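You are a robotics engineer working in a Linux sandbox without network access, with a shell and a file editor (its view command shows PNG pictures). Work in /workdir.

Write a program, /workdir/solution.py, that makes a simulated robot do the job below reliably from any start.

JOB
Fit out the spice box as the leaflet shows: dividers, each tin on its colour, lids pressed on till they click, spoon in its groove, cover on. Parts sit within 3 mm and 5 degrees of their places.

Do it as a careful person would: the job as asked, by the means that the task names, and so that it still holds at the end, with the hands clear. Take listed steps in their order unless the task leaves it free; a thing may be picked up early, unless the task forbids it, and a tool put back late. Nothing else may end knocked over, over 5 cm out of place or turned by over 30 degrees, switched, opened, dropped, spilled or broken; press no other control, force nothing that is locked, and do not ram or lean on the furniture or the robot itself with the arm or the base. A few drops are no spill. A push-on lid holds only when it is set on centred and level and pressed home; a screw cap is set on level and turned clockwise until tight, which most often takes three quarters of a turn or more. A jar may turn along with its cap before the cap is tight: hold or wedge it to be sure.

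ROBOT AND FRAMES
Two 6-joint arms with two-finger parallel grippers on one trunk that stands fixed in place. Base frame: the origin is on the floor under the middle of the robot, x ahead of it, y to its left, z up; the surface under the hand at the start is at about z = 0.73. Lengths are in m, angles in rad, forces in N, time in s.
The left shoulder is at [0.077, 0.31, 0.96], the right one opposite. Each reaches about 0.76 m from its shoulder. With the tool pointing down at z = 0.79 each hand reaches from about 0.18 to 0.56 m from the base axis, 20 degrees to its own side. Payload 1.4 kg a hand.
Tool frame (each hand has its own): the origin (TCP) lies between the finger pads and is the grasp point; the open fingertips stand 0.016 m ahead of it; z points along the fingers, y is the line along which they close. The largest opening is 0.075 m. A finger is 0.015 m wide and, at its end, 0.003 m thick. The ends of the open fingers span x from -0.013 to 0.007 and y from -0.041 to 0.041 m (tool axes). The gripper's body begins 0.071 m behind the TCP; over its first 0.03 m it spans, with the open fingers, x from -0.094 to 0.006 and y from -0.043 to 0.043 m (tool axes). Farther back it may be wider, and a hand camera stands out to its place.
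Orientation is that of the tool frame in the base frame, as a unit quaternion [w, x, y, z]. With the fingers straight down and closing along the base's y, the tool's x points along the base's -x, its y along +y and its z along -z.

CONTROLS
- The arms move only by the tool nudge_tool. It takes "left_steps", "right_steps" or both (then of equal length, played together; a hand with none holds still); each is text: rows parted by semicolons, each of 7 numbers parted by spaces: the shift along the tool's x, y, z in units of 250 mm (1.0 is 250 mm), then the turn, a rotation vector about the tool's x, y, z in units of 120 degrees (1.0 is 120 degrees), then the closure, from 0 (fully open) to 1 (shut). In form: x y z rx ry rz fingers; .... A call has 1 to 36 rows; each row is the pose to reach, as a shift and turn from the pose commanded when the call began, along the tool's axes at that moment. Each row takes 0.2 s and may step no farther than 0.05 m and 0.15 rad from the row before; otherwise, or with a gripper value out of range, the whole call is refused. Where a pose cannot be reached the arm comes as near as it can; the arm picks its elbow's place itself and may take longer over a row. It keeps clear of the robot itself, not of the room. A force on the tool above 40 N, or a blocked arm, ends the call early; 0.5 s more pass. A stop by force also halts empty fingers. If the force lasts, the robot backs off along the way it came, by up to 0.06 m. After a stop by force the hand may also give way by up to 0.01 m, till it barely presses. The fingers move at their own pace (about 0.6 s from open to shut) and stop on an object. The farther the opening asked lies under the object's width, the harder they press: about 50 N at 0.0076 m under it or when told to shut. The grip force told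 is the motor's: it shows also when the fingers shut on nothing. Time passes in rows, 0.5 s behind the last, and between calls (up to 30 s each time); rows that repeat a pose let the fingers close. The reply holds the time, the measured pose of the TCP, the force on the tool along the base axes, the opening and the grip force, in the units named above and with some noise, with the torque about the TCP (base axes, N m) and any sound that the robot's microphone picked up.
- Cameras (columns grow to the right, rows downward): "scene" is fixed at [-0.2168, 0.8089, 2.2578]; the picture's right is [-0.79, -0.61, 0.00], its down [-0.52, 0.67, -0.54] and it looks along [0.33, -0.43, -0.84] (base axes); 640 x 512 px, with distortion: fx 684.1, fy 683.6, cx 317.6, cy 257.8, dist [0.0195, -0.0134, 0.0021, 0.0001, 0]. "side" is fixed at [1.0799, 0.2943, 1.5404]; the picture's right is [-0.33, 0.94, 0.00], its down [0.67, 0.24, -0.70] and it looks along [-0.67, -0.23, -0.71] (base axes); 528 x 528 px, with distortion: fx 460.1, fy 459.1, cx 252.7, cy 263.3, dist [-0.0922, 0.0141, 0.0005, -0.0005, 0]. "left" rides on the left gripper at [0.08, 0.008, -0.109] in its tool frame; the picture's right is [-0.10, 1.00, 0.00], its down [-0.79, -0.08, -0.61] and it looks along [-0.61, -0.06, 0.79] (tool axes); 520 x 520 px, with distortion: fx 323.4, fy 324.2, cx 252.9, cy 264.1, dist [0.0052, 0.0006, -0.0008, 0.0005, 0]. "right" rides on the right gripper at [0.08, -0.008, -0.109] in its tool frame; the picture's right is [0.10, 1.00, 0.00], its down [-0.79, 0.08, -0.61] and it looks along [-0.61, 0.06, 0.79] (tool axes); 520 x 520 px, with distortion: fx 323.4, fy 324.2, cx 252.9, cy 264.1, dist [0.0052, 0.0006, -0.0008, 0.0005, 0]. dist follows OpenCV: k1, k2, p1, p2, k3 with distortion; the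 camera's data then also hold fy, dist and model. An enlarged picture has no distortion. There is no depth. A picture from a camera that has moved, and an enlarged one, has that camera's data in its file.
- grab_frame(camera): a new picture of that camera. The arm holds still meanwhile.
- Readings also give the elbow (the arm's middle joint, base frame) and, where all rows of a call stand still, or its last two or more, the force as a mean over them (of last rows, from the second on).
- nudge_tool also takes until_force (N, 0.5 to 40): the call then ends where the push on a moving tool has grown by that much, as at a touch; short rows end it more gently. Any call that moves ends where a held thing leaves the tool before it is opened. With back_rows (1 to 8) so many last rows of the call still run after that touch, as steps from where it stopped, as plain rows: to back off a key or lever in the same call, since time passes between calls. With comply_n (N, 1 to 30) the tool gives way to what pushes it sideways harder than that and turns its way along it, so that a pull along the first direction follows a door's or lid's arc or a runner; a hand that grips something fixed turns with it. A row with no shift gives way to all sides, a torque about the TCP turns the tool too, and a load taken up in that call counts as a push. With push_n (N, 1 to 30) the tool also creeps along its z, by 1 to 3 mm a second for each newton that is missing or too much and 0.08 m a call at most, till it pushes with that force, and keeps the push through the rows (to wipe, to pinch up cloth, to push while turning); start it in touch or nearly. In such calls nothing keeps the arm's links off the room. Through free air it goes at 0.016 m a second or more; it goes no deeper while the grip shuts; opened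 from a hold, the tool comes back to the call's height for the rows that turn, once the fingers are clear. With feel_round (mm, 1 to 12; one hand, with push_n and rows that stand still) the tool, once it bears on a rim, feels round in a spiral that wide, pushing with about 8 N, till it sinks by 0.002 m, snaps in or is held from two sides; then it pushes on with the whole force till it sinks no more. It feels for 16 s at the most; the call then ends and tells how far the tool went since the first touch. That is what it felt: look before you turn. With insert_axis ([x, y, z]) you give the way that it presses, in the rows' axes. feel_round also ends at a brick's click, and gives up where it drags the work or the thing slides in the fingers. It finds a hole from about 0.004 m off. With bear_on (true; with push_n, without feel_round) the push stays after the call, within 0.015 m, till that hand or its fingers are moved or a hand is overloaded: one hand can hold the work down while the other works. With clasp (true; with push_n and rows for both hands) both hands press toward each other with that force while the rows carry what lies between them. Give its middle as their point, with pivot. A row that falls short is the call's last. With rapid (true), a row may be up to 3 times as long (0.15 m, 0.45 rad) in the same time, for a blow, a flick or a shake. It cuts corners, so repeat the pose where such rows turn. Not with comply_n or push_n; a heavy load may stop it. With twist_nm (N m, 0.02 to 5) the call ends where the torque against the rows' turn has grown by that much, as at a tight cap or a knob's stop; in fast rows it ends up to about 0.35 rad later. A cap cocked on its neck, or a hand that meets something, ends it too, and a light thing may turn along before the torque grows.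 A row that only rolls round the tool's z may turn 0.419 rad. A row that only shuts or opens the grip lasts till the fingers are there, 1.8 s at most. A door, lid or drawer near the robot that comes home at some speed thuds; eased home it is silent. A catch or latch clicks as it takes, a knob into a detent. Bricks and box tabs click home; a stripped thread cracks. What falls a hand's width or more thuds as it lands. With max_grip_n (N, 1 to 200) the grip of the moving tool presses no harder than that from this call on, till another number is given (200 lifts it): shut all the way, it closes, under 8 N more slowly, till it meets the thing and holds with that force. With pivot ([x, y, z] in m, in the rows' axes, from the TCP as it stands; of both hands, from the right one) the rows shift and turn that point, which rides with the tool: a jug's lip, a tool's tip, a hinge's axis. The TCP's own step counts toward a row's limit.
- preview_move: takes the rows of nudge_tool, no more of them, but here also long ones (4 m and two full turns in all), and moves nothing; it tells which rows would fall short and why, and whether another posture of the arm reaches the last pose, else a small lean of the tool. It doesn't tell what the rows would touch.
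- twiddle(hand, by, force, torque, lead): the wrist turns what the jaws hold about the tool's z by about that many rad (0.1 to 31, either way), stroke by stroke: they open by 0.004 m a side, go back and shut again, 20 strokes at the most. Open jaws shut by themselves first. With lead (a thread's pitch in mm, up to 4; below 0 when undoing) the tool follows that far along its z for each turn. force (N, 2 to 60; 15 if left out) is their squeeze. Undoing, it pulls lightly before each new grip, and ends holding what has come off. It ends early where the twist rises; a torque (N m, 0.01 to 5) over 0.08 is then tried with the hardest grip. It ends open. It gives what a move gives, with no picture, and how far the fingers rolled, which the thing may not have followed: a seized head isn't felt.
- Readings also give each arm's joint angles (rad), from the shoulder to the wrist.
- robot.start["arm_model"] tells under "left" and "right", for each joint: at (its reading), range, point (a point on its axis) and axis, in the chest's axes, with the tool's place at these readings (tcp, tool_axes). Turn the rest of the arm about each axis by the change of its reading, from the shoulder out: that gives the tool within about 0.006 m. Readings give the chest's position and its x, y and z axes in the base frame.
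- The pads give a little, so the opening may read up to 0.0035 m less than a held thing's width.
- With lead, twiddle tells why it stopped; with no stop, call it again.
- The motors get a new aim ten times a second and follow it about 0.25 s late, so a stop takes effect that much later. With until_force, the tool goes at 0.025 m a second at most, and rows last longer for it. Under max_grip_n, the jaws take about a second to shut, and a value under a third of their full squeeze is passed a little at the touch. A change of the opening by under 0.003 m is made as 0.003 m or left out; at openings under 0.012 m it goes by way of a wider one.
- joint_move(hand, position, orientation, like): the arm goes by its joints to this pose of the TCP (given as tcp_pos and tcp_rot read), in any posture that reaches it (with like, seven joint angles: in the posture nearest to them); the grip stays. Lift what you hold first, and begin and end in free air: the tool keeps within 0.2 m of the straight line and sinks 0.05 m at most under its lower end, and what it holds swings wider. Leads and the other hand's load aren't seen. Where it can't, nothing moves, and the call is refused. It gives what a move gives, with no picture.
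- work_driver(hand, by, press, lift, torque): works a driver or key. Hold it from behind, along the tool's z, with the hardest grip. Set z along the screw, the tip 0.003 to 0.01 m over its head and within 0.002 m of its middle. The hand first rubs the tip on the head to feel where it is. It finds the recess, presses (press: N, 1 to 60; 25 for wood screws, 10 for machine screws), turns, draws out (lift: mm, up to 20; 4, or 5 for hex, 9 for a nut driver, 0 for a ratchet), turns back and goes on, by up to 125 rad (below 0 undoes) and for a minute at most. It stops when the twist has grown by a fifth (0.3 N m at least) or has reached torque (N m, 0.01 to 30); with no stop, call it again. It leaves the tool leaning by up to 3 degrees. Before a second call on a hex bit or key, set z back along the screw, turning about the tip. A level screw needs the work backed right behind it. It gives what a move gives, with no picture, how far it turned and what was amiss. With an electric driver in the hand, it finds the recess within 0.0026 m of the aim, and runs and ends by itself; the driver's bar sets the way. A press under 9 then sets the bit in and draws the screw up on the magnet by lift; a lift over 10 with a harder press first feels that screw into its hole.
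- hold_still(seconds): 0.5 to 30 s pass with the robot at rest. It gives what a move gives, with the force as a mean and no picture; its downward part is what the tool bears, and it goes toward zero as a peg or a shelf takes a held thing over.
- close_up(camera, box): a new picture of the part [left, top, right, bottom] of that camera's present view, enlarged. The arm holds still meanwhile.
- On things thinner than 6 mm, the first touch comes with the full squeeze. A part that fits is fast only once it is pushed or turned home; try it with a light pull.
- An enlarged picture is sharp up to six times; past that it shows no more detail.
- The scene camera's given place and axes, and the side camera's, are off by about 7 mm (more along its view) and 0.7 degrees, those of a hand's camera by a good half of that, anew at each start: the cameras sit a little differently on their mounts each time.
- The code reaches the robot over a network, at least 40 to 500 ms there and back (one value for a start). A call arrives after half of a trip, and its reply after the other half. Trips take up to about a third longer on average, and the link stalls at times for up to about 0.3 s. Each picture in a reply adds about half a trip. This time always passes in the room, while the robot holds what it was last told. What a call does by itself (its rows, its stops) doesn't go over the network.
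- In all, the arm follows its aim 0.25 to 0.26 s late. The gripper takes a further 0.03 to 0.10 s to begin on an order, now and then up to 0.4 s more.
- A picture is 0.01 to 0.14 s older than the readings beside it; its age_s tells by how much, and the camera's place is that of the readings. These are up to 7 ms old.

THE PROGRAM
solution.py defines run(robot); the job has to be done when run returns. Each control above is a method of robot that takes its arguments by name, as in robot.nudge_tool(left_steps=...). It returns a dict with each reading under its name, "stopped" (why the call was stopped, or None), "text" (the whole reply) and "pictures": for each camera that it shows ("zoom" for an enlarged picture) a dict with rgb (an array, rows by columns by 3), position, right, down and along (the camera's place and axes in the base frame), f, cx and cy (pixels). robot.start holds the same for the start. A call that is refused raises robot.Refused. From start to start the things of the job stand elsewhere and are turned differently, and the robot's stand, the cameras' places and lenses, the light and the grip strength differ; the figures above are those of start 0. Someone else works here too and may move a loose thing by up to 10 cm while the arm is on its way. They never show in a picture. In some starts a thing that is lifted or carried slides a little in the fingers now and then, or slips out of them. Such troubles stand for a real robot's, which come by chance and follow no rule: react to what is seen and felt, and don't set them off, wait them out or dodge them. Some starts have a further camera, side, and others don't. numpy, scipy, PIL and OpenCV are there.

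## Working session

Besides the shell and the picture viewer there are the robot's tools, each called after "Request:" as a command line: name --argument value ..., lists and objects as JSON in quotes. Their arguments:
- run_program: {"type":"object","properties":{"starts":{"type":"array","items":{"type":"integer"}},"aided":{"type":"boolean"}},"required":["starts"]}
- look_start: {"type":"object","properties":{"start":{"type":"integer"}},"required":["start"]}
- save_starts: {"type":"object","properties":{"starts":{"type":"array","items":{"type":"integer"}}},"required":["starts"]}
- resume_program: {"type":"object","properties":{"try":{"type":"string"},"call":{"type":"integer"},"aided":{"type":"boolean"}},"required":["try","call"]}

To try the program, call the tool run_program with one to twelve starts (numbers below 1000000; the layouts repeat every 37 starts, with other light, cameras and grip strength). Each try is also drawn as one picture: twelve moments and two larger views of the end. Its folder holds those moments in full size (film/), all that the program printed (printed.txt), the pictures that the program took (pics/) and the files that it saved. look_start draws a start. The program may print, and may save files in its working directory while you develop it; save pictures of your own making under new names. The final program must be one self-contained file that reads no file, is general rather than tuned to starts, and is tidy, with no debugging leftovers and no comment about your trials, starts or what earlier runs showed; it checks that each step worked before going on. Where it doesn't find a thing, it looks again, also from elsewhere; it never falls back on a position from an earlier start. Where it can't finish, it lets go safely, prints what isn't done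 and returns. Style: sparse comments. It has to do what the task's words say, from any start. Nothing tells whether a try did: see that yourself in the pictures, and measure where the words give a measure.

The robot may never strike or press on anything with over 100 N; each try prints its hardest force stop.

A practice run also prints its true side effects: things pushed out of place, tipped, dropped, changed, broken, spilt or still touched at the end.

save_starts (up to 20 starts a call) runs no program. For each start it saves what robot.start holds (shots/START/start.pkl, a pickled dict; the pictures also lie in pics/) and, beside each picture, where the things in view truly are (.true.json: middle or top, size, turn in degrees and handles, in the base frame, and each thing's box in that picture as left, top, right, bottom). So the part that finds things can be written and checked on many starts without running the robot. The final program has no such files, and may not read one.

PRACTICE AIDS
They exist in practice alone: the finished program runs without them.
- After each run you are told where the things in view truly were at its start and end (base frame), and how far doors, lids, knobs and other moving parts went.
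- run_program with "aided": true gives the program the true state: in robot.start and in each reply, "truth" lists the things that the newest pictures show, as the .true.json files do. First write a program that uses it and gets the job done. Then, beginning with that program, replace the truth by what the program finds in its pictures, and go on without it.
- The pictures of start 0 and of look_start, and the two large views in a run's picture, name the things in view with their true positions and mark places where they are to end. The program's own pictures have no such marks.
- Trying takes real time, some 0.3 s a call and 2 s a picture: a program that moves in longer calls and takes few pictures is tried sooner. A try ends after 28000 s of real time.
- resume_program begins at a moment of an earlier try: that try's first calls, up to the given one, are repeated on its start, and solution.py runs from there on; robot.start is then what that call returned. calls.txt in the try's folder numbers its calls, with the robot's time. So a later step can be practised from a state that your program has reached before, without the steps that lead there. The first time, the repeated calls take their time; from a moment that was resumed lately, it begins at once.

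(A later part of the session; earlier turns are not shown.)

```bash
cd /workdir && sed -n 330,640p src/job.py
```

```text
        return max(np.linspace(trip.grasp.wide, trip.grasp.loose, 4), key=room)

    def reach(self, trip):
        """Bring the fingers down to the thing after a look from above; returns the pose that they aim at."""
        arm, T, mate = trip.arm, trip.source @ trip.grasp.T, self.other(trip.arm)
        if min(np.linalg.norm(mate.pose()[:2, 3] - P[:2, 3]) for P in (T, trip.target)) < 0.27 or mate.pose()[2, 3] < 0.96:
            self.park(mate)
        height = max(0.03, TABLE + 0.075 - T[2, 3])
        arm.closure, arm.skew = 1 - self.opening(trip, T) / OPEN, np.eye(4)
        over = arm.nearest(raised(T, height))
        unsure = trip.thing.kind == "spoon" or trip.thing.kind == "divider" and trip.thing.astray
        views = self.side_views(arm, over) if unsure and not trip.inside else []
        arm.move(over, 0.02, 3) if views else self.travel(arm, over)
        T = self.sight(trip, 0.012, views)
        arm.descend(raised(T, 0.002 if trip.thing.kind == "spoon" else -0.002), height - 0.006)
        return T

    def approach(self, trip):
        """Bring the fingers exactly to their place at the thing; returns that pose and by how much they miss it."""
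        arm, spoon = trip.arm, trip.thing.kind == "spoon"
        self.reach(trip)
        T = self.sight(trip, 0.004)
        note(" down", "%.1f" % ((arm.pose() - T)[2, 3] * 1e3), arm.reading("wrist_force"))  #dev
        push = arm.reading("wrist_force")[2] - FRICTION
        if push > 2:
            high = apply(arm.pose(), TIP)[2] > max(apply(T, TIP)[2] + 0.003 + 0.002 * spoon, TABLE + 0.008)
            if high and push > (5.5 if spoon else 12):
                raise Trouble(f"a finger stands on something beside the {trip.thing.name}")
            arm.slide(UP * (0.004 + push / 2000), 0.002)
        n = self.link.robot.count()  #dev
        miss = arm.trim(T, [0, 0, 0.01], 0.0013, np.inf if push > 2 or spoon else 0.0015)
        note(" trim", self.link.robot.count() - n, mm(miss))  #dev
        if spoon:
            self.feel_down(trip, T)
            miss[2] = (trip.source @ trip.grasp.T - arm.pose())[2, 3]
        return T, miss

    def feel_down(self, trip, T):
        """Lower the fingertips round the spoon's handle, till they meet what it lies on."""
        arm = trip.arm
        for _ in range(12):
            over = (arm.pose() - T)[2, 3]
            touch = arm.reading("wrist_force")[2] > (9 if over > 0.001 else 5.5)
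            note("  feel %.1f" % (over * 1e3), arm.reading("wrist_force"))  #dev
            if touch or over < (-0.009 if trip.thing.faults else -0.004):
                break
            arm.slide(-UP * 0.0018, 0.002)
        if over < 0.005 and (trip.inside or (apply(T, TIP) - apply(trip.grasp.T, TIP))[2] < TABLE + 0.005):
            trip.source = raised(trip.source, over)

    def draw(self, arm, thing, hold):
        """Draw a thing nearer over the table, with the shut fingers or with what they hold."""
        cost, T, legs = best_stroke(self.world, arm, thing, hold)
        note(" draw", thing.name, arm.name, "cost %.2f" % cost, "r %.3f" % arm.span(thing.T), None if legs is None else legs[-1] * 1e3)  #dev
        if not np.isfinite(cost):
            raise Trouble(f"the {thing.name} cannot be drawn nearer")
        trip = Trip(arm, thing, [Grasp(inv(thing.T) @ T)], [(cost, thing.T)], [(0, frame(legs[-1]) @ thing.T)])
        self.trip = self.trip or trip
        tip = apply(self.reach(trip), TIP)
        def peek(tag):  #dev
            if thing.kind != "lid": return  #dev
            view = arm.look(); fit = self.world.fit(thing, thing.T, view, 0.025)  #dev
            sp = Fit([view], self.world.spoon.shape, arm.pose() @ inv(hold), [1e-5] * 6); snap(self, [sp, fit])  #dev
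            note("  peek", tag, "%.2f" % fit.support, "lid in spoon frame", (hold @ inv(arm.pose()) @ fit.T)[:3, 3] * 1e3, "moved", mm(untwist(inv(T0) @ fit.T)), "c", self.link.robot.count())  #dev
        T0 = thing.T; peek("down")  #dev
        start, lead, way = arm.true(arm.aim), np.zeros(3), unit(legs[-1])
        for k, shift in enumerate([*legs, *[legs[-1]] * 3]):
            arm.move(frame(shift + lead) @ start, 0.003, 0)
            miss = tip + shift - apply(arm.pose(), TIP)
            note("   miss", miss * 1e3, arm.reading("wrist_force"))  #dev
            if k >= len(legs) - 1 and miss @ way < 0.003:
                break
            lead += 0.7 * np.clip(miss, [-0.012, -0.012, -0.004], [0.012, 0.012, 0.004])
        thing.put(frame(legs[-1] * .85) @ thing.T); peek("end"); thing.put(T0)  #dev
        arm.move(frame(-0.005 * way) @ arm.pose(), rest=1)
        arm.move(raised(arm.pose(), 0.05), 0.008)
        thing.put(frame(legs[-1] - 0.008 * way) @ thing.T)
        self.world.lose(thing)

    def draw_box(self):
        """Draw the box a little nearer if it stands at the end of the arms' reach."""
        world, box = self.world, self.world.box
        places = [self.efforts(d, box.T @ d.seat, True) for d in world.dividers]
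        if max(self.cheapest(d, p, p).cost for d, p in zip(world.dividers, places)) > 4:
            self.draw(self.nearest_arm(box.T[:3, 3]), box, np.eye(4))

    def rake(self, trip):
        """Rake a lid that lies out of reach nearer with the spoon, and put the spoon down again."""
        lid, trip.errand, trip.faults = trip.errand, None, 3
        lid.faults = 0
        fits = np.isfinite(best_stroke(self.world, trip.arm, lid, inv(trip.held))[0])
        self.draw(trip.arm, lid, inv(trip.held) if fits else trip.grasp.T)
        self.shed(trip)

    def pick(self, trip):
        world, arm, thing, grasp = self.world, trip.arm, trip.thing, trip.grasp
        T, miss = self.approach(trip)
        if np.hypot(*miss[:2]) > 0.005 or miss[2] < -0.008:
            raise Trouble(f"the fingers do not get to the {thing.name}")
        trip.held = inv(arm.pose()) @ trip.source
        trip.held[1, 3] = 0
        arm.grip(0)
        note(" grip", arm.reading("opening"), arm.reading("grip_force"))  #dev
        if abs(arm.reading("opening") + 0.001 - grasp.width) > 0.0035:
            arm.grip(self.opening(trip, T))
            raise Missing(world.rack if thing in world.rack.riders else thing)
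        thing.home = trip.source if thing.home is None else thing.home
        world.take(thing)
        arm.holding = max(grasp.width - 0.005, 0.0015)
        if not trip.inside:
            arm.slide(UP * 0.02, 0.005)

    def let_go(self, trip):
        arm, T = trip.arm, trip.arm.pose()
        trip.thing.put(T @ trip.held)
        arm.holding = 0
        arm.grip(self.opening(trip, T))
        arm.slide(UP * max(0.035, TABLE + 0.095 - T[2, 3]), 0.006)
        arm.sync()

    def put_down(self, trip):
        arm, thing = trip.arm, trip.thing
        goal, arm.skew = trip.target @ inv(trip.held), np.eye(4)
        try:
            self.travel(arm, arm.nearest(raised(goal, 0.055)))
            arm.descend(raised(goal, -0.004), 0.03)
        except Trouble:
            self.world.mishaps += [goal] * 3
            raise
        self.let_go(trip)
        thing.put(flat(*thing.T[:2, 3], TABLE, yaw_of(thing.T)))

    def shed(self, trip):
        """Put the held thing down on the table, where it was taken if there is no better spot."""
        spots = self.spots(trip.thing) + [trip.thing.home] * (trip.thing is self.world.cover)
        ways = [efforts(self.world, trip.arm, trip.thing, [trip.grasp], spot, True)[0] for spot in spots]
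        trip.target = min(ways + [(9, trip.source)], key=lambda way: way[0])[1]
        self.put_down(trip)

    # Watching the work in the box

    def overview(self, trip):
        """A picture of the box from the hand that watches."""
        arm = trip.arm
        view = self.other(arm).zoom(apply(self.world.box.T, lattice((-0.105, -0.11, -0.01), (0.105, 0.075, 0.06), 0.1)))
        for part in gripper_parts(arm.reading("opening")):
            view.block(apply(arm.pose(), part), 0.005)
        return view

    def see_box(self, trip, view, sigma, search):
        """The box's pose according to this view."""
        world, box = self.world, self.world.box
        fixed = {divider: divider.seat for divider in world.dividers if divider.done}
        if trip.thing is world.cover:
            fixed.update({t: inv(box.T) @ t.T for t in world.tins + world.lids})
        scene = world.scene(box, *fixed)
        if trip.arm.holding:
            scene.append((trip.thing.shape, trip.arm.pose() @ trip.held))
        shape = Group([(box.shape, np.eye(4))] + [(thing.shape, T) for thing, T in fixed.items()])
        fit = Fit([view], shape, box.T, sigma, scene, search)
        self.said += " %.2f/%d " % (fit.support, fit.count) + mm(untwist(inv(box.T) @ fit.T))  #dev
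        self.debug.append(fit)  #dev
        if fit.support < 0.3:
            note(self.said); snap(self, self.debug)  #dev
            raise Missing(box)
        return fit.T

    def align(self, view, seen, lasting):
        """Set a view right in which the box was seen at this pose."""
        shift = self.world.box.T @ inv(seen)
        view.T, view.tool = shift @ view.T, shift @ view.tool
        if lasting:
            view.arm.skew = shift @ view.arm.skew

    def views(self, trip, anew=False):
        """A picture from the working hand and one from the other, each set right by the box.

        At first the working hand tells where the box stands; after that the still one tells how it moves.
        """
        self.said, self.debug = "", []  #dev
        box, own, far = self.world.box, trip.arm.look(), self.overview(trip)
        first, second = (own, far) if anew else (far, own)
        seen = self.see_box(trip, first, *(ELSEWHERE if anew else NUDGED))
        box.put(upright(frame(np.r_[seen[:2, 3], box.T[2, 3]], seen[:3, :3])))
        self.align(first, seen, anew)
        self.align(second, self.see_box(trip, second, *(ASKEW if anew else STEADY)), True)
        trip.views = own, far
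        return own, far

    def see_cover(self, trip):
        """The cover's pose from its seat; the box, which it hides, is taken to stand still."""
        arm, cover, view = trip.arm, trip.thing, self.overview(trip)
        guesses = [arm.pose() @ trip.held] if arm.holding else [cover.T, self.world.box.T @ trip.seat]
        searches = [0.012, 0.012, 0, 0, 0, 0.03], [0.004, 0.004, 0.005, 0.05, 0.05, 0]
        fit = max((Fit([view], cover.shape, T, [0.01] * 3 + [0.03] * 3, search=search)
                   for T in guesses for search in searches), key=lambda f: f.count)
        X = inv(self.world.box.T @ trip.seat) @ fit.T
        snap(self, [fit])  #dev
        note("  obs", mm(untwist(X)), "| %.2f/%d" % (fit.support, fit.count), mm(untwist(inv(guesses[0]) @ fit.T)), "| F", arm.reading("wrist_force")[2], "c", self.link.robot.count())  #dev
        if fit.support < 0.5:
            raise Missing(cover)
        trip.held, trip.views = inv(arm.pose()) @ fit.T, [view]
        return X

    def observe(self, trip, anew=False):
        """The held thing's pose from its seat."""
        world, thing = self.world, trip.thing
        if thing is world.cover:
            return self.see_cover(trip)
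        views = self.views(trip, anew)
        long, fits = len(thing.symmetry) < 3, []
        sigma, search = ROLLED if thing is world.spoon else LOOSE
        guesses = [(0.7 - 4 * abs(slip), slip, sigma, np.multiply(search, wide))
                   for slip, wide in [(0, 1), (0, 3)] + [(x, 2) for x in (0.012, -0.012, 0.024, -0.024, 0.036, -0.036) if long]]
        if long and not anew:
            guesses = [(1.0, 0, *FIRM[thing.kind])] + (guesses if thing is world.spoon else [(0.9, 0, *SWIVELLED)])
        for worth, slip, sigma, search in guesses:
            tool = inv(trip.held @ flat(slip, 0))
            pinch = flat(*apply(tool, [0, 0, 0.007]), np.arctan2(-tool[0, 1], tool[1, 1]))
            fit = Fit(views, thing.shape, views[0].tool @ inv(tool), sigma, world.scene(), search, FINE, 0.03, pinch)
            fits.append((fit.count * worth, fit))
            if fit.support > (0.65 if long else 0.55):
                break
        fit = max(fits, key=lambda found: found[0])[1]
        if thing is world.spoon:
            fit.T = thing.stand(fit.T)
        trip.held = inv(views[0].tool) @ fit.T
        X = inv(world.box.T @ trip.seat) @ fit.T
        snap(self, self.debug + [fit])  #dev
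        note("  obs", mm(untwist(X)), "| %.2f/%d" % (fit.support, fit.count), mm(untwist(trip.grasp.T @ trip.held)), "|" + self.said, "| F", trip.arm.reading("wrist_force")[2], "c", self.link.robot.count())  #dev
        self.record(trip, "obs", X, fit)  #dev
        return X

    def record(self, trip, tag, X, fit):  #dev
        import pickle  #dev
        pickle.dump((tag, self.link.robot.count(), trip.thing.name, trip.arm.name, trip.seat, X, self.world.box.T, fit.support, [(v.T, v.tool) for v in trip.views], {t.name: (inv(self.world.box.T) @ t.T, t.done) for t in self.world.box.load()[1:]}), open("rec.pkl", "ab"))  #dev

    def refit(self, trip, thing):
        """Place anew a thing that stands level in the box; returns False where it plainly does not stand there."""
        world = self.world
        scene = world.scene(thing, thing.tin)
        if trip.arm.holding:
            scene.append((trip.thing.shape, trip.views[0].tool @ trip.held))
        fit = Fit(trip.views, thing.shape, thing.T, [0.002, 0.002, 0.0001, 0.001, 0.001, 0.001], scene,
                  [0.003, 0.003, 0, 0, 0, 0], FINE, 0.03)
        if fit.count > 40 and fit.support > 0.45:
            world.stow(thing, frame(np.r_[fit.T[:2, 3], thing.T[2, 3]], thing.T[:3, :3]))
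        self.said += " %.2f/%d:%.1f,%.1f" % (fit.support, fit.count, *(world.offset(thing)[:2, 3] * 1000))  #dev
        return fit.support > 0.28 or fit.sought < 100

    def check(self, trip):
        """See where the thing has come to rest, and whether the tins still stand in their places."""
        world, thing = self.world, trip.thing
        if thing is world.cover:
            X = self.see_cover(trip)
            thing.done = seated(X, 0.004) and np.hypot(*X[:2, 3]) < 0.012
            world.stow(thing, world.box.T @ trip.seat @ (np.eye(4) if thing.done else X))
            return
        guess = inv(world.box.T) @ thing.T
        views = self.views(trip)
        fit = Fit(views, thing.shape, world.box.T @ guess,
                  [0.005, 0.005, 0.005, 0.03, 0.03, 0.05 if len(thing.symmetry) < 3 else 0.001],
                  world.scene(thing), [0.004, 0.004, 0.004, 0, 0, 0], FINE, 0.03)
        X = inv(world.box.T @ trip.seat) @ fit.T
        snap(self, self.debug + [fit])  #dev
        note("  rests", mm(untwist(X)), "| %.2f/%d" % (fit.support, fit.count), "|" + self.said, "c", self.link.robot.count())  #dev
        self.record(trip, "rests", X, fit)  #dev
        if fit.support < 0.25:
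            raise Missing(thing)
        level = X[2, 3] < SEATED[thing.kind] and tilt_of(X) < 0.06
        thing.fast = thing.fast and X[2, 3] < 0.004
        world.stow(thing, world.box.T @ trip.seat @ (flat(*X[:2, 3], 0, yaw_of(X)) if level else X))
        self.said = "   self/others"  #dev
        if level:
            self.refit(trip, thing)
        thing.done = level and world.placed(thing) and (thing.kind != "lid" or thing.fast)
        for tin in world.tins:
            top = tin.load()[-1]
            if top.done and top is not thing and tin is not thing.tin:
                there = self.refit(trip, top)
                top.done = there and np.hypot(*world.offset(top)[:2, 3]) < 0.0024
                if not there:
                    world.lose(top)
        note(self.said)  #dev

    def inspect(self):
        """See whether the tins and the spoon still lie in their places, after the cover has fallen."""
        self.stirred = False
        self.trip = trip = self.plan(self.world.spoon)
        self.park(self.other(trip.arm))
        self.travel(trip.arm, trip.arm.nearest(raised(trip.source @ trip.grasp.T, 0.05)))
        self.watch(trip)
        self.views(trip, True)
        self.check(trip)

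    # Setting things in

    def hover(self, trip, height):
        if not trip.inside:
            self.travel(trip.arm, trip.arm.nearest(trip.goal(height)))
        self.watch(trip)
        trip.bias = np.zeros(3)
        return self.observe(trip, True)

    def sway(self, trip, X, rows, sizes):
        """Bring the held thing slowly toward a pose from its seat, while the wrist sways it."""
        arm = trip.arm
        way = untwist(inv(arm.aim) @ arm.order(trip.goal(0, frame(trip.bias) @ X)))
        arm.wiggle([arm.aim @ twist(way * min(1, k / (rows - 4))) for k in range(1, rows + 1)],
                   trip.held[:3, 3], trip.box.T @ trip.seat, sizes)
        return self.observe(trip)
```

```bash
cd /workdir && sed -n 640,1000p src/job.py; cat src/main.py
```

```text
        return self.observe(trip)

    def lower(self, trip, X, rows=14, sizes=(0.003, 0.003, 0.012)):
        """Sway down to a pose in free air, and learn how far the arm trails."""
        seen = self.sway(trip, X, rows, sizes)
        trip.bias -= [0.7, 0.7, 0.9] * np.clip(seen[:3, 3] - X[:3, 3], -0.006, 0.006)
        trip.bias = np.clip(trip.bias, [-0.008, -0.008, -0.005], 0.008)
        return seen

    def settle(self, trip, X):
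        """From X, bring the held thing or the fingertips just over its seat, as near the middle as may be."""
        arm = trip.arm
        for attempt in range(8):
            least = max(-apply(inv(trip.held), FINGER[2:5])[:, 2].min(), 0)
            gap = X[2, 3] - least
            near = np.hypot(*X[:2, 3]) < 0.0011 + 0.00015 * attempt and abs(yaw_of(X)) < 0.04
            if gap < 0.002 and near or gap > 0.007 and attempt > 1 or attempt == 7:
                break
            if gap < 0.003:
                n = self.link.robot.count()  #dev
                for level in (0.0005, 0.001):
                    arm.trim(trip.goal(least + 0.001), trip.held[:3, 3], level, 0.0008)
                note("   trimmed", self.link.robot.count() - n)  #dev
                X = self.observe(trip)
                continue
            if gap < 0.005:
                arm.slide(UP * (trip.goal(least + 0.006)[2, 3] - arm.true(arm.aim)[2, 3]), 0.003)
            X = self.lower(trip, flat(0, 0, least + 0.0004))
        if gap > 0.004:
            raise Trouble(f"the {trip.thing.name} does not go down onto its seat")

    def set_divider(self, trip):
        """Feel for the slots with the divider's foot, then shake it down."""
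        arm, half, bias, stalls = trip.arm, trip.thing.radius, np.zeros(3), 0
        X = self.hover(trip, 0.05)
        if not trip.inside:
            arm.descend(trip.goal(0.031), 0.012)
            X = self.observe(trip)
        for step in range(14):
            target, foot, height = trip.box.T @ trip.seat, trip.held[:3, 3], X[2, 3]
            ends = height + half * X[2, 0] * np.array([-1, 1])
            if ends.max() < 0.0012 or stalls and height < 0.004:
                return
            if stalls > 1:
                break
            entered = ends.max() < 0.0255 and (abs(X[1, 3]) < 0.003 or height < 0.02)
            if entered:
                way = untwist(inv(arm.aim) @ arm.order(trip.goal(max(height - 0.012, -0.005))))
                arm.wiggle([arm.aim @ twist(way * min(1, k / 9)) for k in range(1, 13)], foot, target, [0.002, 0.002, 0.012])
            else:
                bias -= 0.6 * np.r_[X[:2, 3], yaw_of(X)]
                pitch = np.clip(untwist(X)[4], -0.02, 0.02) * (ends.min() < 0.0265)
                T = trip.goal(0.029 - half * abs(pitch), flat(*bias[:2], 0, bias[2]) @ frame(R=rot([0, pitch, 0])))
                arm.wiggle([arm.order(raised(T, -0.007 * min(1, k / 24))) for k in range(1, 31)],
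                           foot, target, [0.0025, 0.005, 0.026])
            X = self.observe(trip)
            stalls += entered and height - X[2, 3] < 0.002
        raise Trouble(f"the {trip.thing.name} does not go into its slots")

    def set_tin(self, trip):
        X = self.hover(trip, 0.06)
        if not trip.inside:
            self.lower(trip, flat(0, 0, 0.036))
            X = self.lower(trip, flat(0, 0, 0.008), 18)
        self.settle(trip, X)

    def hook(self, trip):
        """Tip the lid a little, so that its low edge finds its way round the tin's neck."""
        arm, tin, seat = trip.arm, trip.thing.tin, trip.box.T @ trip.seat
        inward = np.r_[seat[:2, :2].T @ unit(arm.chain.base - seat[:2, 3]), 0]
        tilt = frame(R=rot(0.07 * np.cross(UP, inward)))
        for attempt in range(5):
            self.refit(trip, tin)
            note("   tin", self.said.split()[-1])  #dev
            over = flat(*(inv(trip.box.T @ trip.seat) @ tin.T)[:2, 3]) @ frame(0.0012 * inward) @ tilt
            arm.move(trip.goal(0.02, over), 0.01, 0)
            self.lower(trip, raised(over, 0.011), 14, (0.004, 0.004, 0))
            X = self.sway(trip, raised(over, 0.003), 28, (0.004, 0.004, 0))
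            if X[2, 3] < RIM - 0.0014:
                return
            arm.slide(UP * 0.025)
            self.observe(trip)
        raise Trouble(f"the {trip.thing.name} does not go on")

    def press(self, trip, limit):
        """Press straight down on the held thing until it clicks, then ease off."""
        arm, force = trip.arm, 0
        rest = arm.aim
        for more in (10, 7, 4, 3, 3, 3, 3, 3):
            arm.send([arm.pressing(rest, trip.held[:3, 3], force + more * k / 6) for k in range(1, 7)])
            force += more
            note("  push", force, arm.reading("wrist_force"), self.link.sounds)  #dev
            if self.clicked() or np.linalg.norm(arm.reading("wrist_force")) > limit:
                break
        arm.send([arm.pressing(rest, trip.held[:3, 3], f) for f in np.linspace(force, 0, 12)])

    def clicked(self):
        return "snap" in self.link.sounds or "click" in self.link.sounds

    def pull(self, trip):
        """Lift the lid a little, and see whether its tin comes along."""
        tin = trip.thing.tin
        self.lower(trip, flat(0, 0, 0.011))
        lid = trip.views[0].tool @ trip.held
        scene = self.world.scene(tin) + [(trip.thing.shape, lid)]
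        along, left = (Fit(trip.views, tin.shape, T, [0.002, 0.002, 0.0005, 0.01, 0.01, 0.001], scene,
                           [0.003, 0.003, 0, 0, 0, 0], (0.001, 0.0008), 0.03) for T in (lid @ flat(0, 0, -NECK), tin.T))
        note("   pull %.2f/%d %.2f/%d" % (along.support, along.count, left.support, left.count))  #dev
        return along.support > left.support

    def set_lid(self, trip):
        lid = trip.thing
        X = self.hover(trip, 0.04)
        self.link.sounds = ""
        if X[2, 3] > RIM - 0.0014 and not lid.fast:
            self.hook(trip)
        for limit in () if lid.fast else (28, 32):
            if not self.clicked():
                self.sway(trip, flat(0, 0, 0.001), 16, (0.004, 0.004, 0))
                self.press(trip, limit)
        lid.fast = lid.fast or self.clicked() or self.pull(trip)
        if not lid.fast:
            raise Trouble(f"the {lid.name} does not click")
        self.settle(trip, self.observe(trip))

    def set_spoon(self, trip):
        X = self.hover(trip, 0.06)
        if not trip.inside:
            self.lower(trip, flat(0, 0, 0.026))
            X = self.lower(trip, flat(0, 0, 0.012))
        self.settle(trip, X)

    def set_cover(self, trip):
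        """Hook one corner of the cover over the box's lip, draw it against the lip, and let the rest down."""
        arm, box = trip.arm, self.world.box
        if np.linalg.norm(arm.pose()[:2, 3] - box.T[:2, 3]) < 0.15:
            self.park(arm)
        self.watch(trip)
        self.said, self.debug = "", []  #dev
        view = self.overview(trip)
        self.align(view, self.see_box(trip, view, ASKEW[0], ASKEW[1]), True)
        self.hover(trip, 0.06)
        self.see_box(trip, trip.views[0], [0.001] * 3 + [0.002] * 3, None)
        note("  box", self.said)  #dev
        for corner in np.array([[1, 1, 0], [-1, 1, 0]] * 2) @ trip.seat[:3, :3]:
            tilt = frame(R=rot(0.06 * np.cross(UP, corner)))
            for height in (0.042, 0.026):
                self.lower(trip, frame(0.003 * corner + UP * height) @ tilt)
            for height in (0.0085, 0.005, 0.002):
                X = self.sway(trip, frame(0.003 * corner + UP * height) @ tilt, 14, (0.002, 0.002, 0.008))
                if apply(X, corner * [0.0995, 0.08775, 0])[2] < 0.0045:
                    break
            self.sway(trip, frame(-0.006 * corner + UP * height) @ tilt, 14, (0.002, 0.002, 0.012))
            X = self.sway(trip, frame(-0.005 * corner + UP * 0.001), 30, (0.002, 0.002, 0.015))
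            if not seated(X):
                X = self.sway(trip, frame(-0.002 * corner - UP * 0.001), 20, (0.004, 0.004, 0.02))
            if seated(X):
                return
            arm.slide(UP * 0.03)
            self.observe(trip)
        raise Trouble("the cover does not go on")

    # The job

    def step(self, thing):
        """One trip with a thing, or the rest of it."""
        world = self.world
        for lost in (world.box, world.rack if thing in world.rack.riders else thing):
            if lost.T is None and not (lost is thing and self.holding()):
                self.find(lost)
        if self.stirred and not self.holding():
            if world.cover.T is None:
                self.find(world.cover)
            if not world.cover.astray:
                return self.inspect()
            thing = world.cover
        if not self.holding():
            self.trip = None
            self.trip = trip = thing is world.dividers[0] and self.early_trip() or self.plan(thing)
            note(trip.thing.name, trip.arm.name, "inside" if trip.inside else "rake" if trip.errand else "final" if trip.final else "relay", "cost %.2f lean %.0f" % (trip.cost, np.degrees(trip.grasp.lean)), "bend %.2f %.2f" % tuple(trip.arm.chain.bend(trip.arm.posture(T @ trip.grasp.T)) for T in (trip.source, trip.target)), "t", self.link.last["t"], "call", self.link.robot.count())  #dev
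            self.pick(trip)
        trip, thing = self.trip, self.trip.thing
        if trip.errand:
            return self.rake(trip)
        if not trip.final:
            return self.shed(trip) if trip.faults else self.put_down(trip)
        if self.stirred or trip.faults > 2 and not (trip.inside or thing.fast or thing.kind == "divider"):
            return self.shed(trip)
        getattr(self, "set_" + thing.kind)(trip)
        self.let_go(trip)
        self.check(trip)

    def holding(self):
        return any(arm.holding for arm in self.arms)

    def recover(self, trouble):
        """Draw the working hand back after something has gone wrong."""
        trip = self.trip
        if isinstance(trouble, Missing):
            self.world.lose(trouble.thing)
        if trip is None:
            return
        arm = trip.arm
        trip.faults += 1
        trip.thing.faults += 1
        if not arm.holding:
            self.world.mishaps.append(trip.source @ trip.grasp.T)
        if arm.holding and arm.reading("opening") < arm.holding:
            trip.thing.put(arm.pose() @ trip.held)
            self.world.lose(trip.thing)
            arm.holding = 0
            if trip.thing is self.world.cover:
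                self.stirred, self.world.spoon.done = True, False
        for _ in range(4) if not trip.inside or not arm.holding else ():
            try:
                arm.slide(UP * np.clip(TABLE + 0.13 - arm.pose()[2, 3], 0.002, 0.1), 0.005)
                return arm.sync()
            except Trouble:
                continue

    def leave(self):
        """Set down whatever is still held, and take both hands clear."""
        if self.holding():
            with contextlib.suppress(Trouble):
                self.shed(self.trip)
        for arm in self.arms:
            with contextlib.suppress(Trouble):
                self.park(arm)

    def work(self):
        world = self.world
        try:
            if world.box.tries: raise StopIteration  #dev
            world.box.tries = 1  #dev
            self.draw_box()
        except StopIteration: pass  #dev
        except Trouble as trouble:
            self.recover(trouble)
        while world.todo():
            thing = world.todo()[0]
            if self.holding():
                thing = self.trip.thing
            if thing.kind == "lid" and thing.tin is None:
                self.pair_lids()
            thing.tries += 1
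            if thing.tries > 24:
                raise Trouble(f"the {thing.name} could not be put in its place")
            try:
                self.step(thing)
            except Trouble as trouble:
                note("TROUBLE", trouble, "c", self.link.robot.count())  #dev
                self.recover(trouble)
                if thing.kind == "lid" and self.trip is None:
                    world.parts[9:15] = sorted(world.parts[9:15], key=lambda lid: lid is thing)
            self.after(thing)  #dev
from job import *  #dev


def run(robot):
    job = Job(robot)
    try:
        job.survey()
        job.work()
    except Exception as trouble:
        print(f"Stopped: {trouble}.")
    finally:
        job.leave()
    left = [thing.name for thing in job.world.todo()]
    print("Not done: " + ", ".join(left) + "." if left else "The spice box is fitted out and covered.")
```

```bash
cd /workdir && cat tmp/v065.py | cut -c1-400; echo; cat off.py; ls runs | tail -8; ls runs/065* | head -30
```

```text
import numpy as np
D={
154:((473,98,-102),[(531,146),(521,88),(507,30),(474,159),(460,100),(450,42)],(413,110,-102),(472,99)),
155:((422,81,-91),[(472,141),(470,79),(468,20),(411,142),(409,81),(408,22)],(361,83,-91),(421,82)),
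156:((540,115,-85),[(582,181),(587,121),(593,61),(522,175),(529,114),(533,55)],(479,111,-85),(539,116)),
157:((485,140,-93),[(536,197),(533,139),(528,78),(477,201),(473,141),(469,81)],(424,145,-93),(484,141)),
158:((456,161,-90),[(503,221),(505,162),(504,102),(443,220),(445,160),(445,101)],(395,161,-89),(455,162)),
159:((519,82,-82),[(557,148),(566,89),(574,29),(499,141),(506,80),(514,20)],(457,74,-82),(518,82)),
160:((423,184,-173),[(489,146),(429,136),(371,129),(482,205),(422,196),(361,188)],(416,244,-173),(423,185)),
161:((491,130,160),[(532,64),(474,84),(419,105),(552,121),(496,142),(437,162)],(512,187,160),(492,130)),
162:((510,151,-96),[(564,205),(558,146),(552,86),(504,212),(498,152),(493,94)],(449,157,-96),(509,152)),
163:((474,153,-86),[(518,218),(523,159),(528,96),(457,213),(463,153),(469,94)],(414,150,-85),(473,154)),
164:((358,154,-96),[(413,208),(405,149),(400,89),(351,215),(346,155),(340,97)],(298,160,-96),(357,155)),
165:((523,133,174),[(579,79),(518,86),(457,91),(584,138),(525,145),(464,151)],(532,193,174),(524,133)),
}
exec(open('tmp/v062.py').read().split('}\n')[1])

"""offline access to recorded runs"""
import sys; sys.path.insert(0,'/workdir')
from dv import *
from arm import *
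from find import *
class Stub:
    Refused=Exception
def load(run):
    log=pickle.load(open(run+'/log.pkl','rb')); r=Stub(); r.start=log[0][2]; L=Link(r); A={h:Arm(L,h) for h in('left','right')}
    fs=sorted(glob.glob(run+'/pics/*.png')); V=[]; last=r.start
    def mk(f,h,n):
        v=View(loadpic(f)); v.arm=A[h]; v.opening=last[h+'_opening']; v.name=f.split('/')[-1][:-4]; v.n=n; v.last=last; A[h].place(v); V.append(v)
    for h in A: mk(run+f'/pics/000_{h}.png',h,0)
    fs=[f for f in fs if '/000_' not in f]; T={}
    for n,(name,k,rep,t) in enumerate(log):
        if 'left_tcp_pos' in rep: last=rep
        if name in('grab_frame','close_up'):
            f=fs.pop(0)
            if k['camera'] in A: mk(f,k['camera'],n)
        for t in rep.get('truth',[]):
            if not any(np.linalg.norm(np.subtract(o['centre'],t['centre']))<.005 for o in T.get(t['name'],[])): T.setdefault(t['name'],[]).append(t)
    return A,V,T,log
def boxT(T):
    b=T['spice box'][0]; return flat(*b['centre'][:2],.74,np.radians(b['yaw']))@flat(0,.01825)
RUNS=sorted(glob.glob('/workdir/runs/01[12]_start*'))
from calib import *
def calib_run(run,verbose=False):
    A,V,T,log=load(run); S=[]; fits=[]
    for h,a in A.items():
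        vs=[v for v in V if v.arm is a]
        sup=find_mount(a,[v for v in vs if v.opening>.07][:7])
        for v in vs: a.place(v)
        for v in vs[:12]:
            f=sight_box(v,(.25,.7,-.1,.35))
            if f: S.append((v,inv(v.T)@f.T,f.info)); fits.append(f)
            if verbose: print(v.name,f and (round(f.support,2),f.count))
    B=fits[0].T; B,m=calibrate(list(A.values()),S,flat(*B[:2,3],.74,yaw_of(B)))
    for v in V: v.arm.place(v)
    return A,V,T,log,B,m,S
def loadcal(run):
    A,V,T,log=load(run); c,B,S=pickle.load(open(run+'/cal.pkl','rb'))
    for h,a in A.items(): a.errors,a.mount=c[h]
    for v in V: v.arm.place(v)
    G=B@inv(boxT(T))
    return A,V,T,B,G
def poseT(t,G,z=.73): 
    P=G@flat(*t['centre'][:2],z,np.radians(t['yaw'])); return flat(*P[:2,3],z,yaw_of(P))
TINS={'cinnamon tin':'red','ginger tin':'yellow','cardamom tin':'green','fennel tin':'blue','pepper tin':'black','cloves tin':'purple'}
from job import *
def ckjob(name,n=-1):
    L=[pickle.load(open(f,'rb')) for f in sorted(glob.glob('/workdir/ck/*.pkl'),key=__import__('os').path.getmtime)]
    return [l[0] for l in L if l[2]==name][n]
def viewof(f,arm,opening):
    v=View(loadpic(f)); v.arm=arm; v.opening=opening; arm.place(v); return v
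066_start3
066_start32
067_start1
067_start12
067_start19
067_start28
067_start32
067_start4
runs/065_start154:
calls.txt
d0043.png
d0045.png
d0051.png
d0054.png
d0057.png
d0060.png
d0063.png
d0066.png
d0070.png
d0073.png
d0075.png
d0082.png
d0085.png
d0088.png
d0091.png
d0094.png
d0098.png
d0102.png
d0104.png
d0111.png
d0114.png
d0117.png
d0120.png
d0123.png
d0126.png
d0130.png
d0134.png
d0139.png
```

```bash
cd /workdir && cat src/shapes.py | head -150; cat build.py
```

```text
from fit import *  #dev
from tones import *  #dev

TABLE = 0.73
FLOOR = 0.01
NECK = 0.035
SPOTS = {"red": (0.06, 0.03), "yellow": (0.0, 0.03), "green": (-0.06, 0.03),
         "blue": (0.06, -0.03), "black": (0.0, -0.03), "purple": (-0.06, -0.03)}
FINGER = np.array([[6.3, 23.5, -52.4], [5.5, 7.7, -12.4], [5.4, 2.9, 15.2], [4.4, 0.5, 15.7],
                   [-6.1, 0.5, 15.7], [-18.9, 0.45, 1.25], [-54, 2.7, -38.6]]) / 1000


def finger_shape(opening):
    s = Shape()
    for side in (1, -1):
        V = ((FINGER + [0, opening / 2, 0]) * [1, side, 1])[::side]
        for a, b in zip(V, V[1:]):
            s.line(a, b, [1, 0, 0], [1, 0, 0], crease=LIGHTER, step=0.0012 if max(a[2], b[2]) > 0.01 else 0.003)
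    return s


def gripper_parts(opening):
    """Convex sets of points, in the tool's frame, that hold the fingers and the gripper's body."""
    parts = [lattice((-0.094, -0.045, -0.11), (0.006, 0.045, -0.069), 0.04),
             lattice((-0.09, -0.04, -0.07), (-0.065, 0.04, -0.052), 0.02)]
    for side in (1, -1):
        V = np.vstack([FINGER, [[0.007, 0.002, -0.07], [0.007, 0.025, -0.07], [-0.07, 0.025, -0.07],
                                [-0.07, 0.002, -0.07], [0.0055, 0, -0.0124], [-0.031, 0, -0.0124]]])
        V = (V + [0, opening / 2, 0]) * [1, side, 1]
        parts += [V[V[:, 2] > -0.013], V[V[:, 2] < -0.012]]
    return parts


def hand_shape():
    """The shut hand with its camera, as it stands in the way of a view."""
    s = Shape()
    s.block((-0.025, -0.01, -0.012), (0.006, 0.01, 0.016))
    s.block((-0.05, -0.02, -0.04), (0.006, 0.02, -0.012))
    s.block((-0.09, -0.028, -0.071), (0.006, 0.028, -0.045))
    s.block((-0.094, -0.043, -0.2), (0.006, 0.043, -0.071))
    s.block((0.03, -0.03, -0.15), (0.1, 0.03, -0.1))
    return s


@functools.cache
def hand_points(opening):
    """Points on the hand in the tool's frame, and how much room each one wants."""
    z = np.r_[15.7, 13:-12:-3, -16:-71:-9] / 1000
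    back = np.interp(-z, -FINGER[4:, 2], FINGER[4:, 0])
    thick = np.interp(-z, -FINGER[2::-1, 2], FINGER[2::-1, 1])
    finger = np.array([[0.0055 + (b - 0.0055) * s, opening / 2 + t * k, h]
                       for h, b, t in zip(z, back, thick) for s in np.linspace(0, 1, 5) for k in (0, 1)])
    body = np.vstack([lattice((-0.094, -0.045, -0.2), (0.006, 0.045, -0.071), 0.022),
                      lattice((0.03, -0.03, -0.15), (0.1, 0.03, -0.1), 0.022)])
    finger = np.vstack([finger, lattice((-0.08, opening / 2, -0.08), (0, opening / 2 + 0.022, -0.065), 0.022)])
    P = np.vstack([finger, finger * [1, -1, 1], body])
    return P, np.clip(-0.1 * P[:, 2], 0, 0.01)


def lattice(low, high, step):
    axes = [np.linspace(a, b, int((b - a) / step + 1.5)) for a, b in zip(low, high)]
    return np.stack(np.meshgrid(*axes), -1).reshape(-1, len(axes))


def oblong(x0, x1, y0, y1):
    return np.array([[x0, y0], [x1, y0], [x1, y1], [x0, y1]])


def contrast(inside, outside):
    """The direction of the change in log colour from one material to another."""
    a, b, light = np.subtract(MATERIALS[outside][:3], MATERIALS[inside][:3])
    return unit([light + a, light, light + b])


def box_shape():
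    """The box, from the middle of its six spots on its floor."""
    s = Shape()
    s.trust = 3
    for colour, at in SPOTS.items():
        s.ring(0.0228, 0, crease=contrast(colour, "table"), face="paint", at=at, n=28)
    s.trust = 1
    s.outline(oblong(-0.0878, 0.0878, -0.0578, 0.0578), 0, crease=-LIGHTER, face="paint")
    s.trust = 0.3
    s.outline(oblong(-0.0877, 0.0877, -0.0578, 0.0578), 0.028, rim=LIGHTER, crease=LIGHTER, face="mouth")
    s.outline(oblong(-0.0621, 0.0621, -0.0943, -0.064), 0.028, rim=ANY, crease=LIGHTER, face="mouth")
    lip, shoulder = oblong(-0.0932, 0.0932, -0.0998, 0.0632), oblong(-0.0994, 0.0994, -0.106, 0.0694)
    s.outline(lip, 0.0278, crease=-LIGHTER)
    s.trust = 0.6
    s.outline(lip, 0.0278, rim=LIGHTER, face="above slope")
    s.outline(shoulder, 0.02, rim=LIGHTER, crease=-LIGHTER, face="below slope")
    s.corners(shoulder, -FLOOR, 0.019, LIGHTER)
    s.trust = 0.1
    s.outline(shoulder, -FLOOR, rim=LIGHTER, face="foot")
    for x0, x1, y0, y1, z in [(-93, -88, -99.5, 63, 27.5), (88, 93, -99.5, 63, 27.5),
                              (-93, 93, 58, 63, 27.5), (-93, 93, -64, -58, 27.5),
                              (-93, 93, -99.5, -94.5, 27.5), (-99, -93, -106, 69, 20),
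                              (93, 99, -106, 69, 20), (-99, 99, 63, 69, 20),
                              (-99, 99, -106, -94.5, 20), (-99, 99, -106, 69, 0)]:
        s.block(np.array([x0, y0, -10]) / 1000, np.array([x1, y1, z]) / 1000)
    return s


def tin_shape(colour, whole=False):
    """A tin; `whole` adds the edges that tell its ends apart when it lies on its side."""
    s = Shape()
    label = LIGHTER if colour == "black" else contrast(colour, "table")
    s.ring(0.02367, 0.0075, crease=label, face="band", n=36)
    s.ring(0.02367, 0.031, crease=-label, face="band", n=36)
    s.ring(0.021, 0.0416, crease=LIGHTER, rim=-LIGHTER, face="mouth")
    s.ring(0.0227, 0.0416, rim=-LIGHTER, crease=-LIGHTER)
    if whole:
        s.ring(0.0235, 0, rim=ANY, crease=ANY, face="foot", n=36)
        s.ring(0.0233, 0.0347, crease=ANY, face="band", n=36)
        s.walls.append((0.0237, 0.009, 0.03, label))
    s.drums += [(0.022, 0, 0.0417), (0.0234, 0, 0.0345)]
    return s


def lid_shape():
    s = Shape()
    s.ring(0.02505, 0.00835, rim=WARMER, crease=-LIGHTER, n=80)
    s.ring(0.00705, 0.0233, rim=LIGHTER, n=24)
    s.walls.append((0.00715, 0.018, 0.023, LIGHTER))
    s.drums += [(0.0056, 0.008, 0.017), (0.007, 0.017, 0.023), (0.0245, 0, 0.0082)]
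    return s


def divider_shape(half, notches=()):
    """A divider, from the middle of its lower edge; without notches on top it has one below."""
    s, foot = Shape(), oblong(-half, half, -0.0024, 0.0024)
    ends = [-half, *(x + dx for x in notches for dx in (-0.003, 0.003)), half]
    for x0, x1 in zip(ends[::2], ends[1::2]):
        top = np.insert(oblong(x0 + 0.0002, x1 - 0.0002, -0.0024, 0.0024), 2, 0.0258, 1)
        for a, b, step in zip(top, np.roll(top, -1, 0), (0.0015, 0.0004) * 2):
            s.line(a, b, UP, unit(np.cross(b - a, UP)), ANY, -LIGHTER, step)
    s.outline(foot, 0.0002, rim=ANY, face="foot", step=0.003)
    s.corners(foot, 0.001, 0.025, ANY)
    low = 0.014 if notches else 0.001
    for x, side in itertools.product(ends[1:-1] or (-0.003, 0.003), (1, -1)):
        s.line((x, side * 0.0024, low), (x, side * 0.0024, low + 0.011), (0, side, 0), (0, side, 0), crease=ANY, step=0.0015)
    s.block((-half + 0.0005, -0.0021, 0.0005), (half - 0.0005, 0.0021, 0.0255))
    return s


def rack_shape():
    s = Shape()
    s.outline(oblong(-0.054, 0.054, -0.0475, 0.0475), 0.006, rim=contrast("brown", "table"))
    for x0, x1 in ((-0.0475, -0.0365), (0.0365, 0.0475)):
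        for y0, y1 in ((-0.0475, -0.0375), (-0.0305, -0.0035), (0.0035, 0.0305), (0.0375, 0.0475)):
            s.outline(oblong(x0, x1, y0, y1), 0.016, crease=-LIGHTER, rim=ANY)
import re
HEAD='''"""Fit out the spice box: dividers, tins, lids, spoon and cover.

Things are found by their colours and then placed exactly by fitting their edges in the hand cameras' pictures.
One hand carries each part while the other one's camera watches it go into the box.
"""
'''
PARTS=[('core','Geometry and pictures'),('kin','Kinematics'),('fit','Fitting shapes to pictures'),('tones','Colours'),('shapes','Shapes'),
 ('find','Seeking things'),('hunt','Seeking things that have fallen'),('things','The things on the table'),('arm','Moving an arm'),('calib','Calibration'),('plan0','Poses to look from'),('grasps','Grasps'),('job','The job'),('main',None)]
out=HEAD
for k,(name,title) in enumerate(PARTS):
    lines=[l for l in open(f'/workdir/src/{name}.py').read().split('\n') if not l.rstrip().endswith('#dev')]
    text='\n'.join(lines).strip('\n')+'\n'
    if k==0:
        i=text.index('\nUP ='); out+=text[:i]+f'\n# {title}\n'+text[i:]
    else:
        out+='\n\n'+(f'# {title}\n\n' if title else '')+text
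out=re.sub(r'\n{4,}','\n\n\n',out)
assert '#dev' not in out and 'note(' not in out and 'self.said' not in out
compile(out,'solution.py','exec'); open('/workdir/final.py','w').write(out); print(out.count('\n'),'lines; longest',max(map(len,out.split('\n'))))
```

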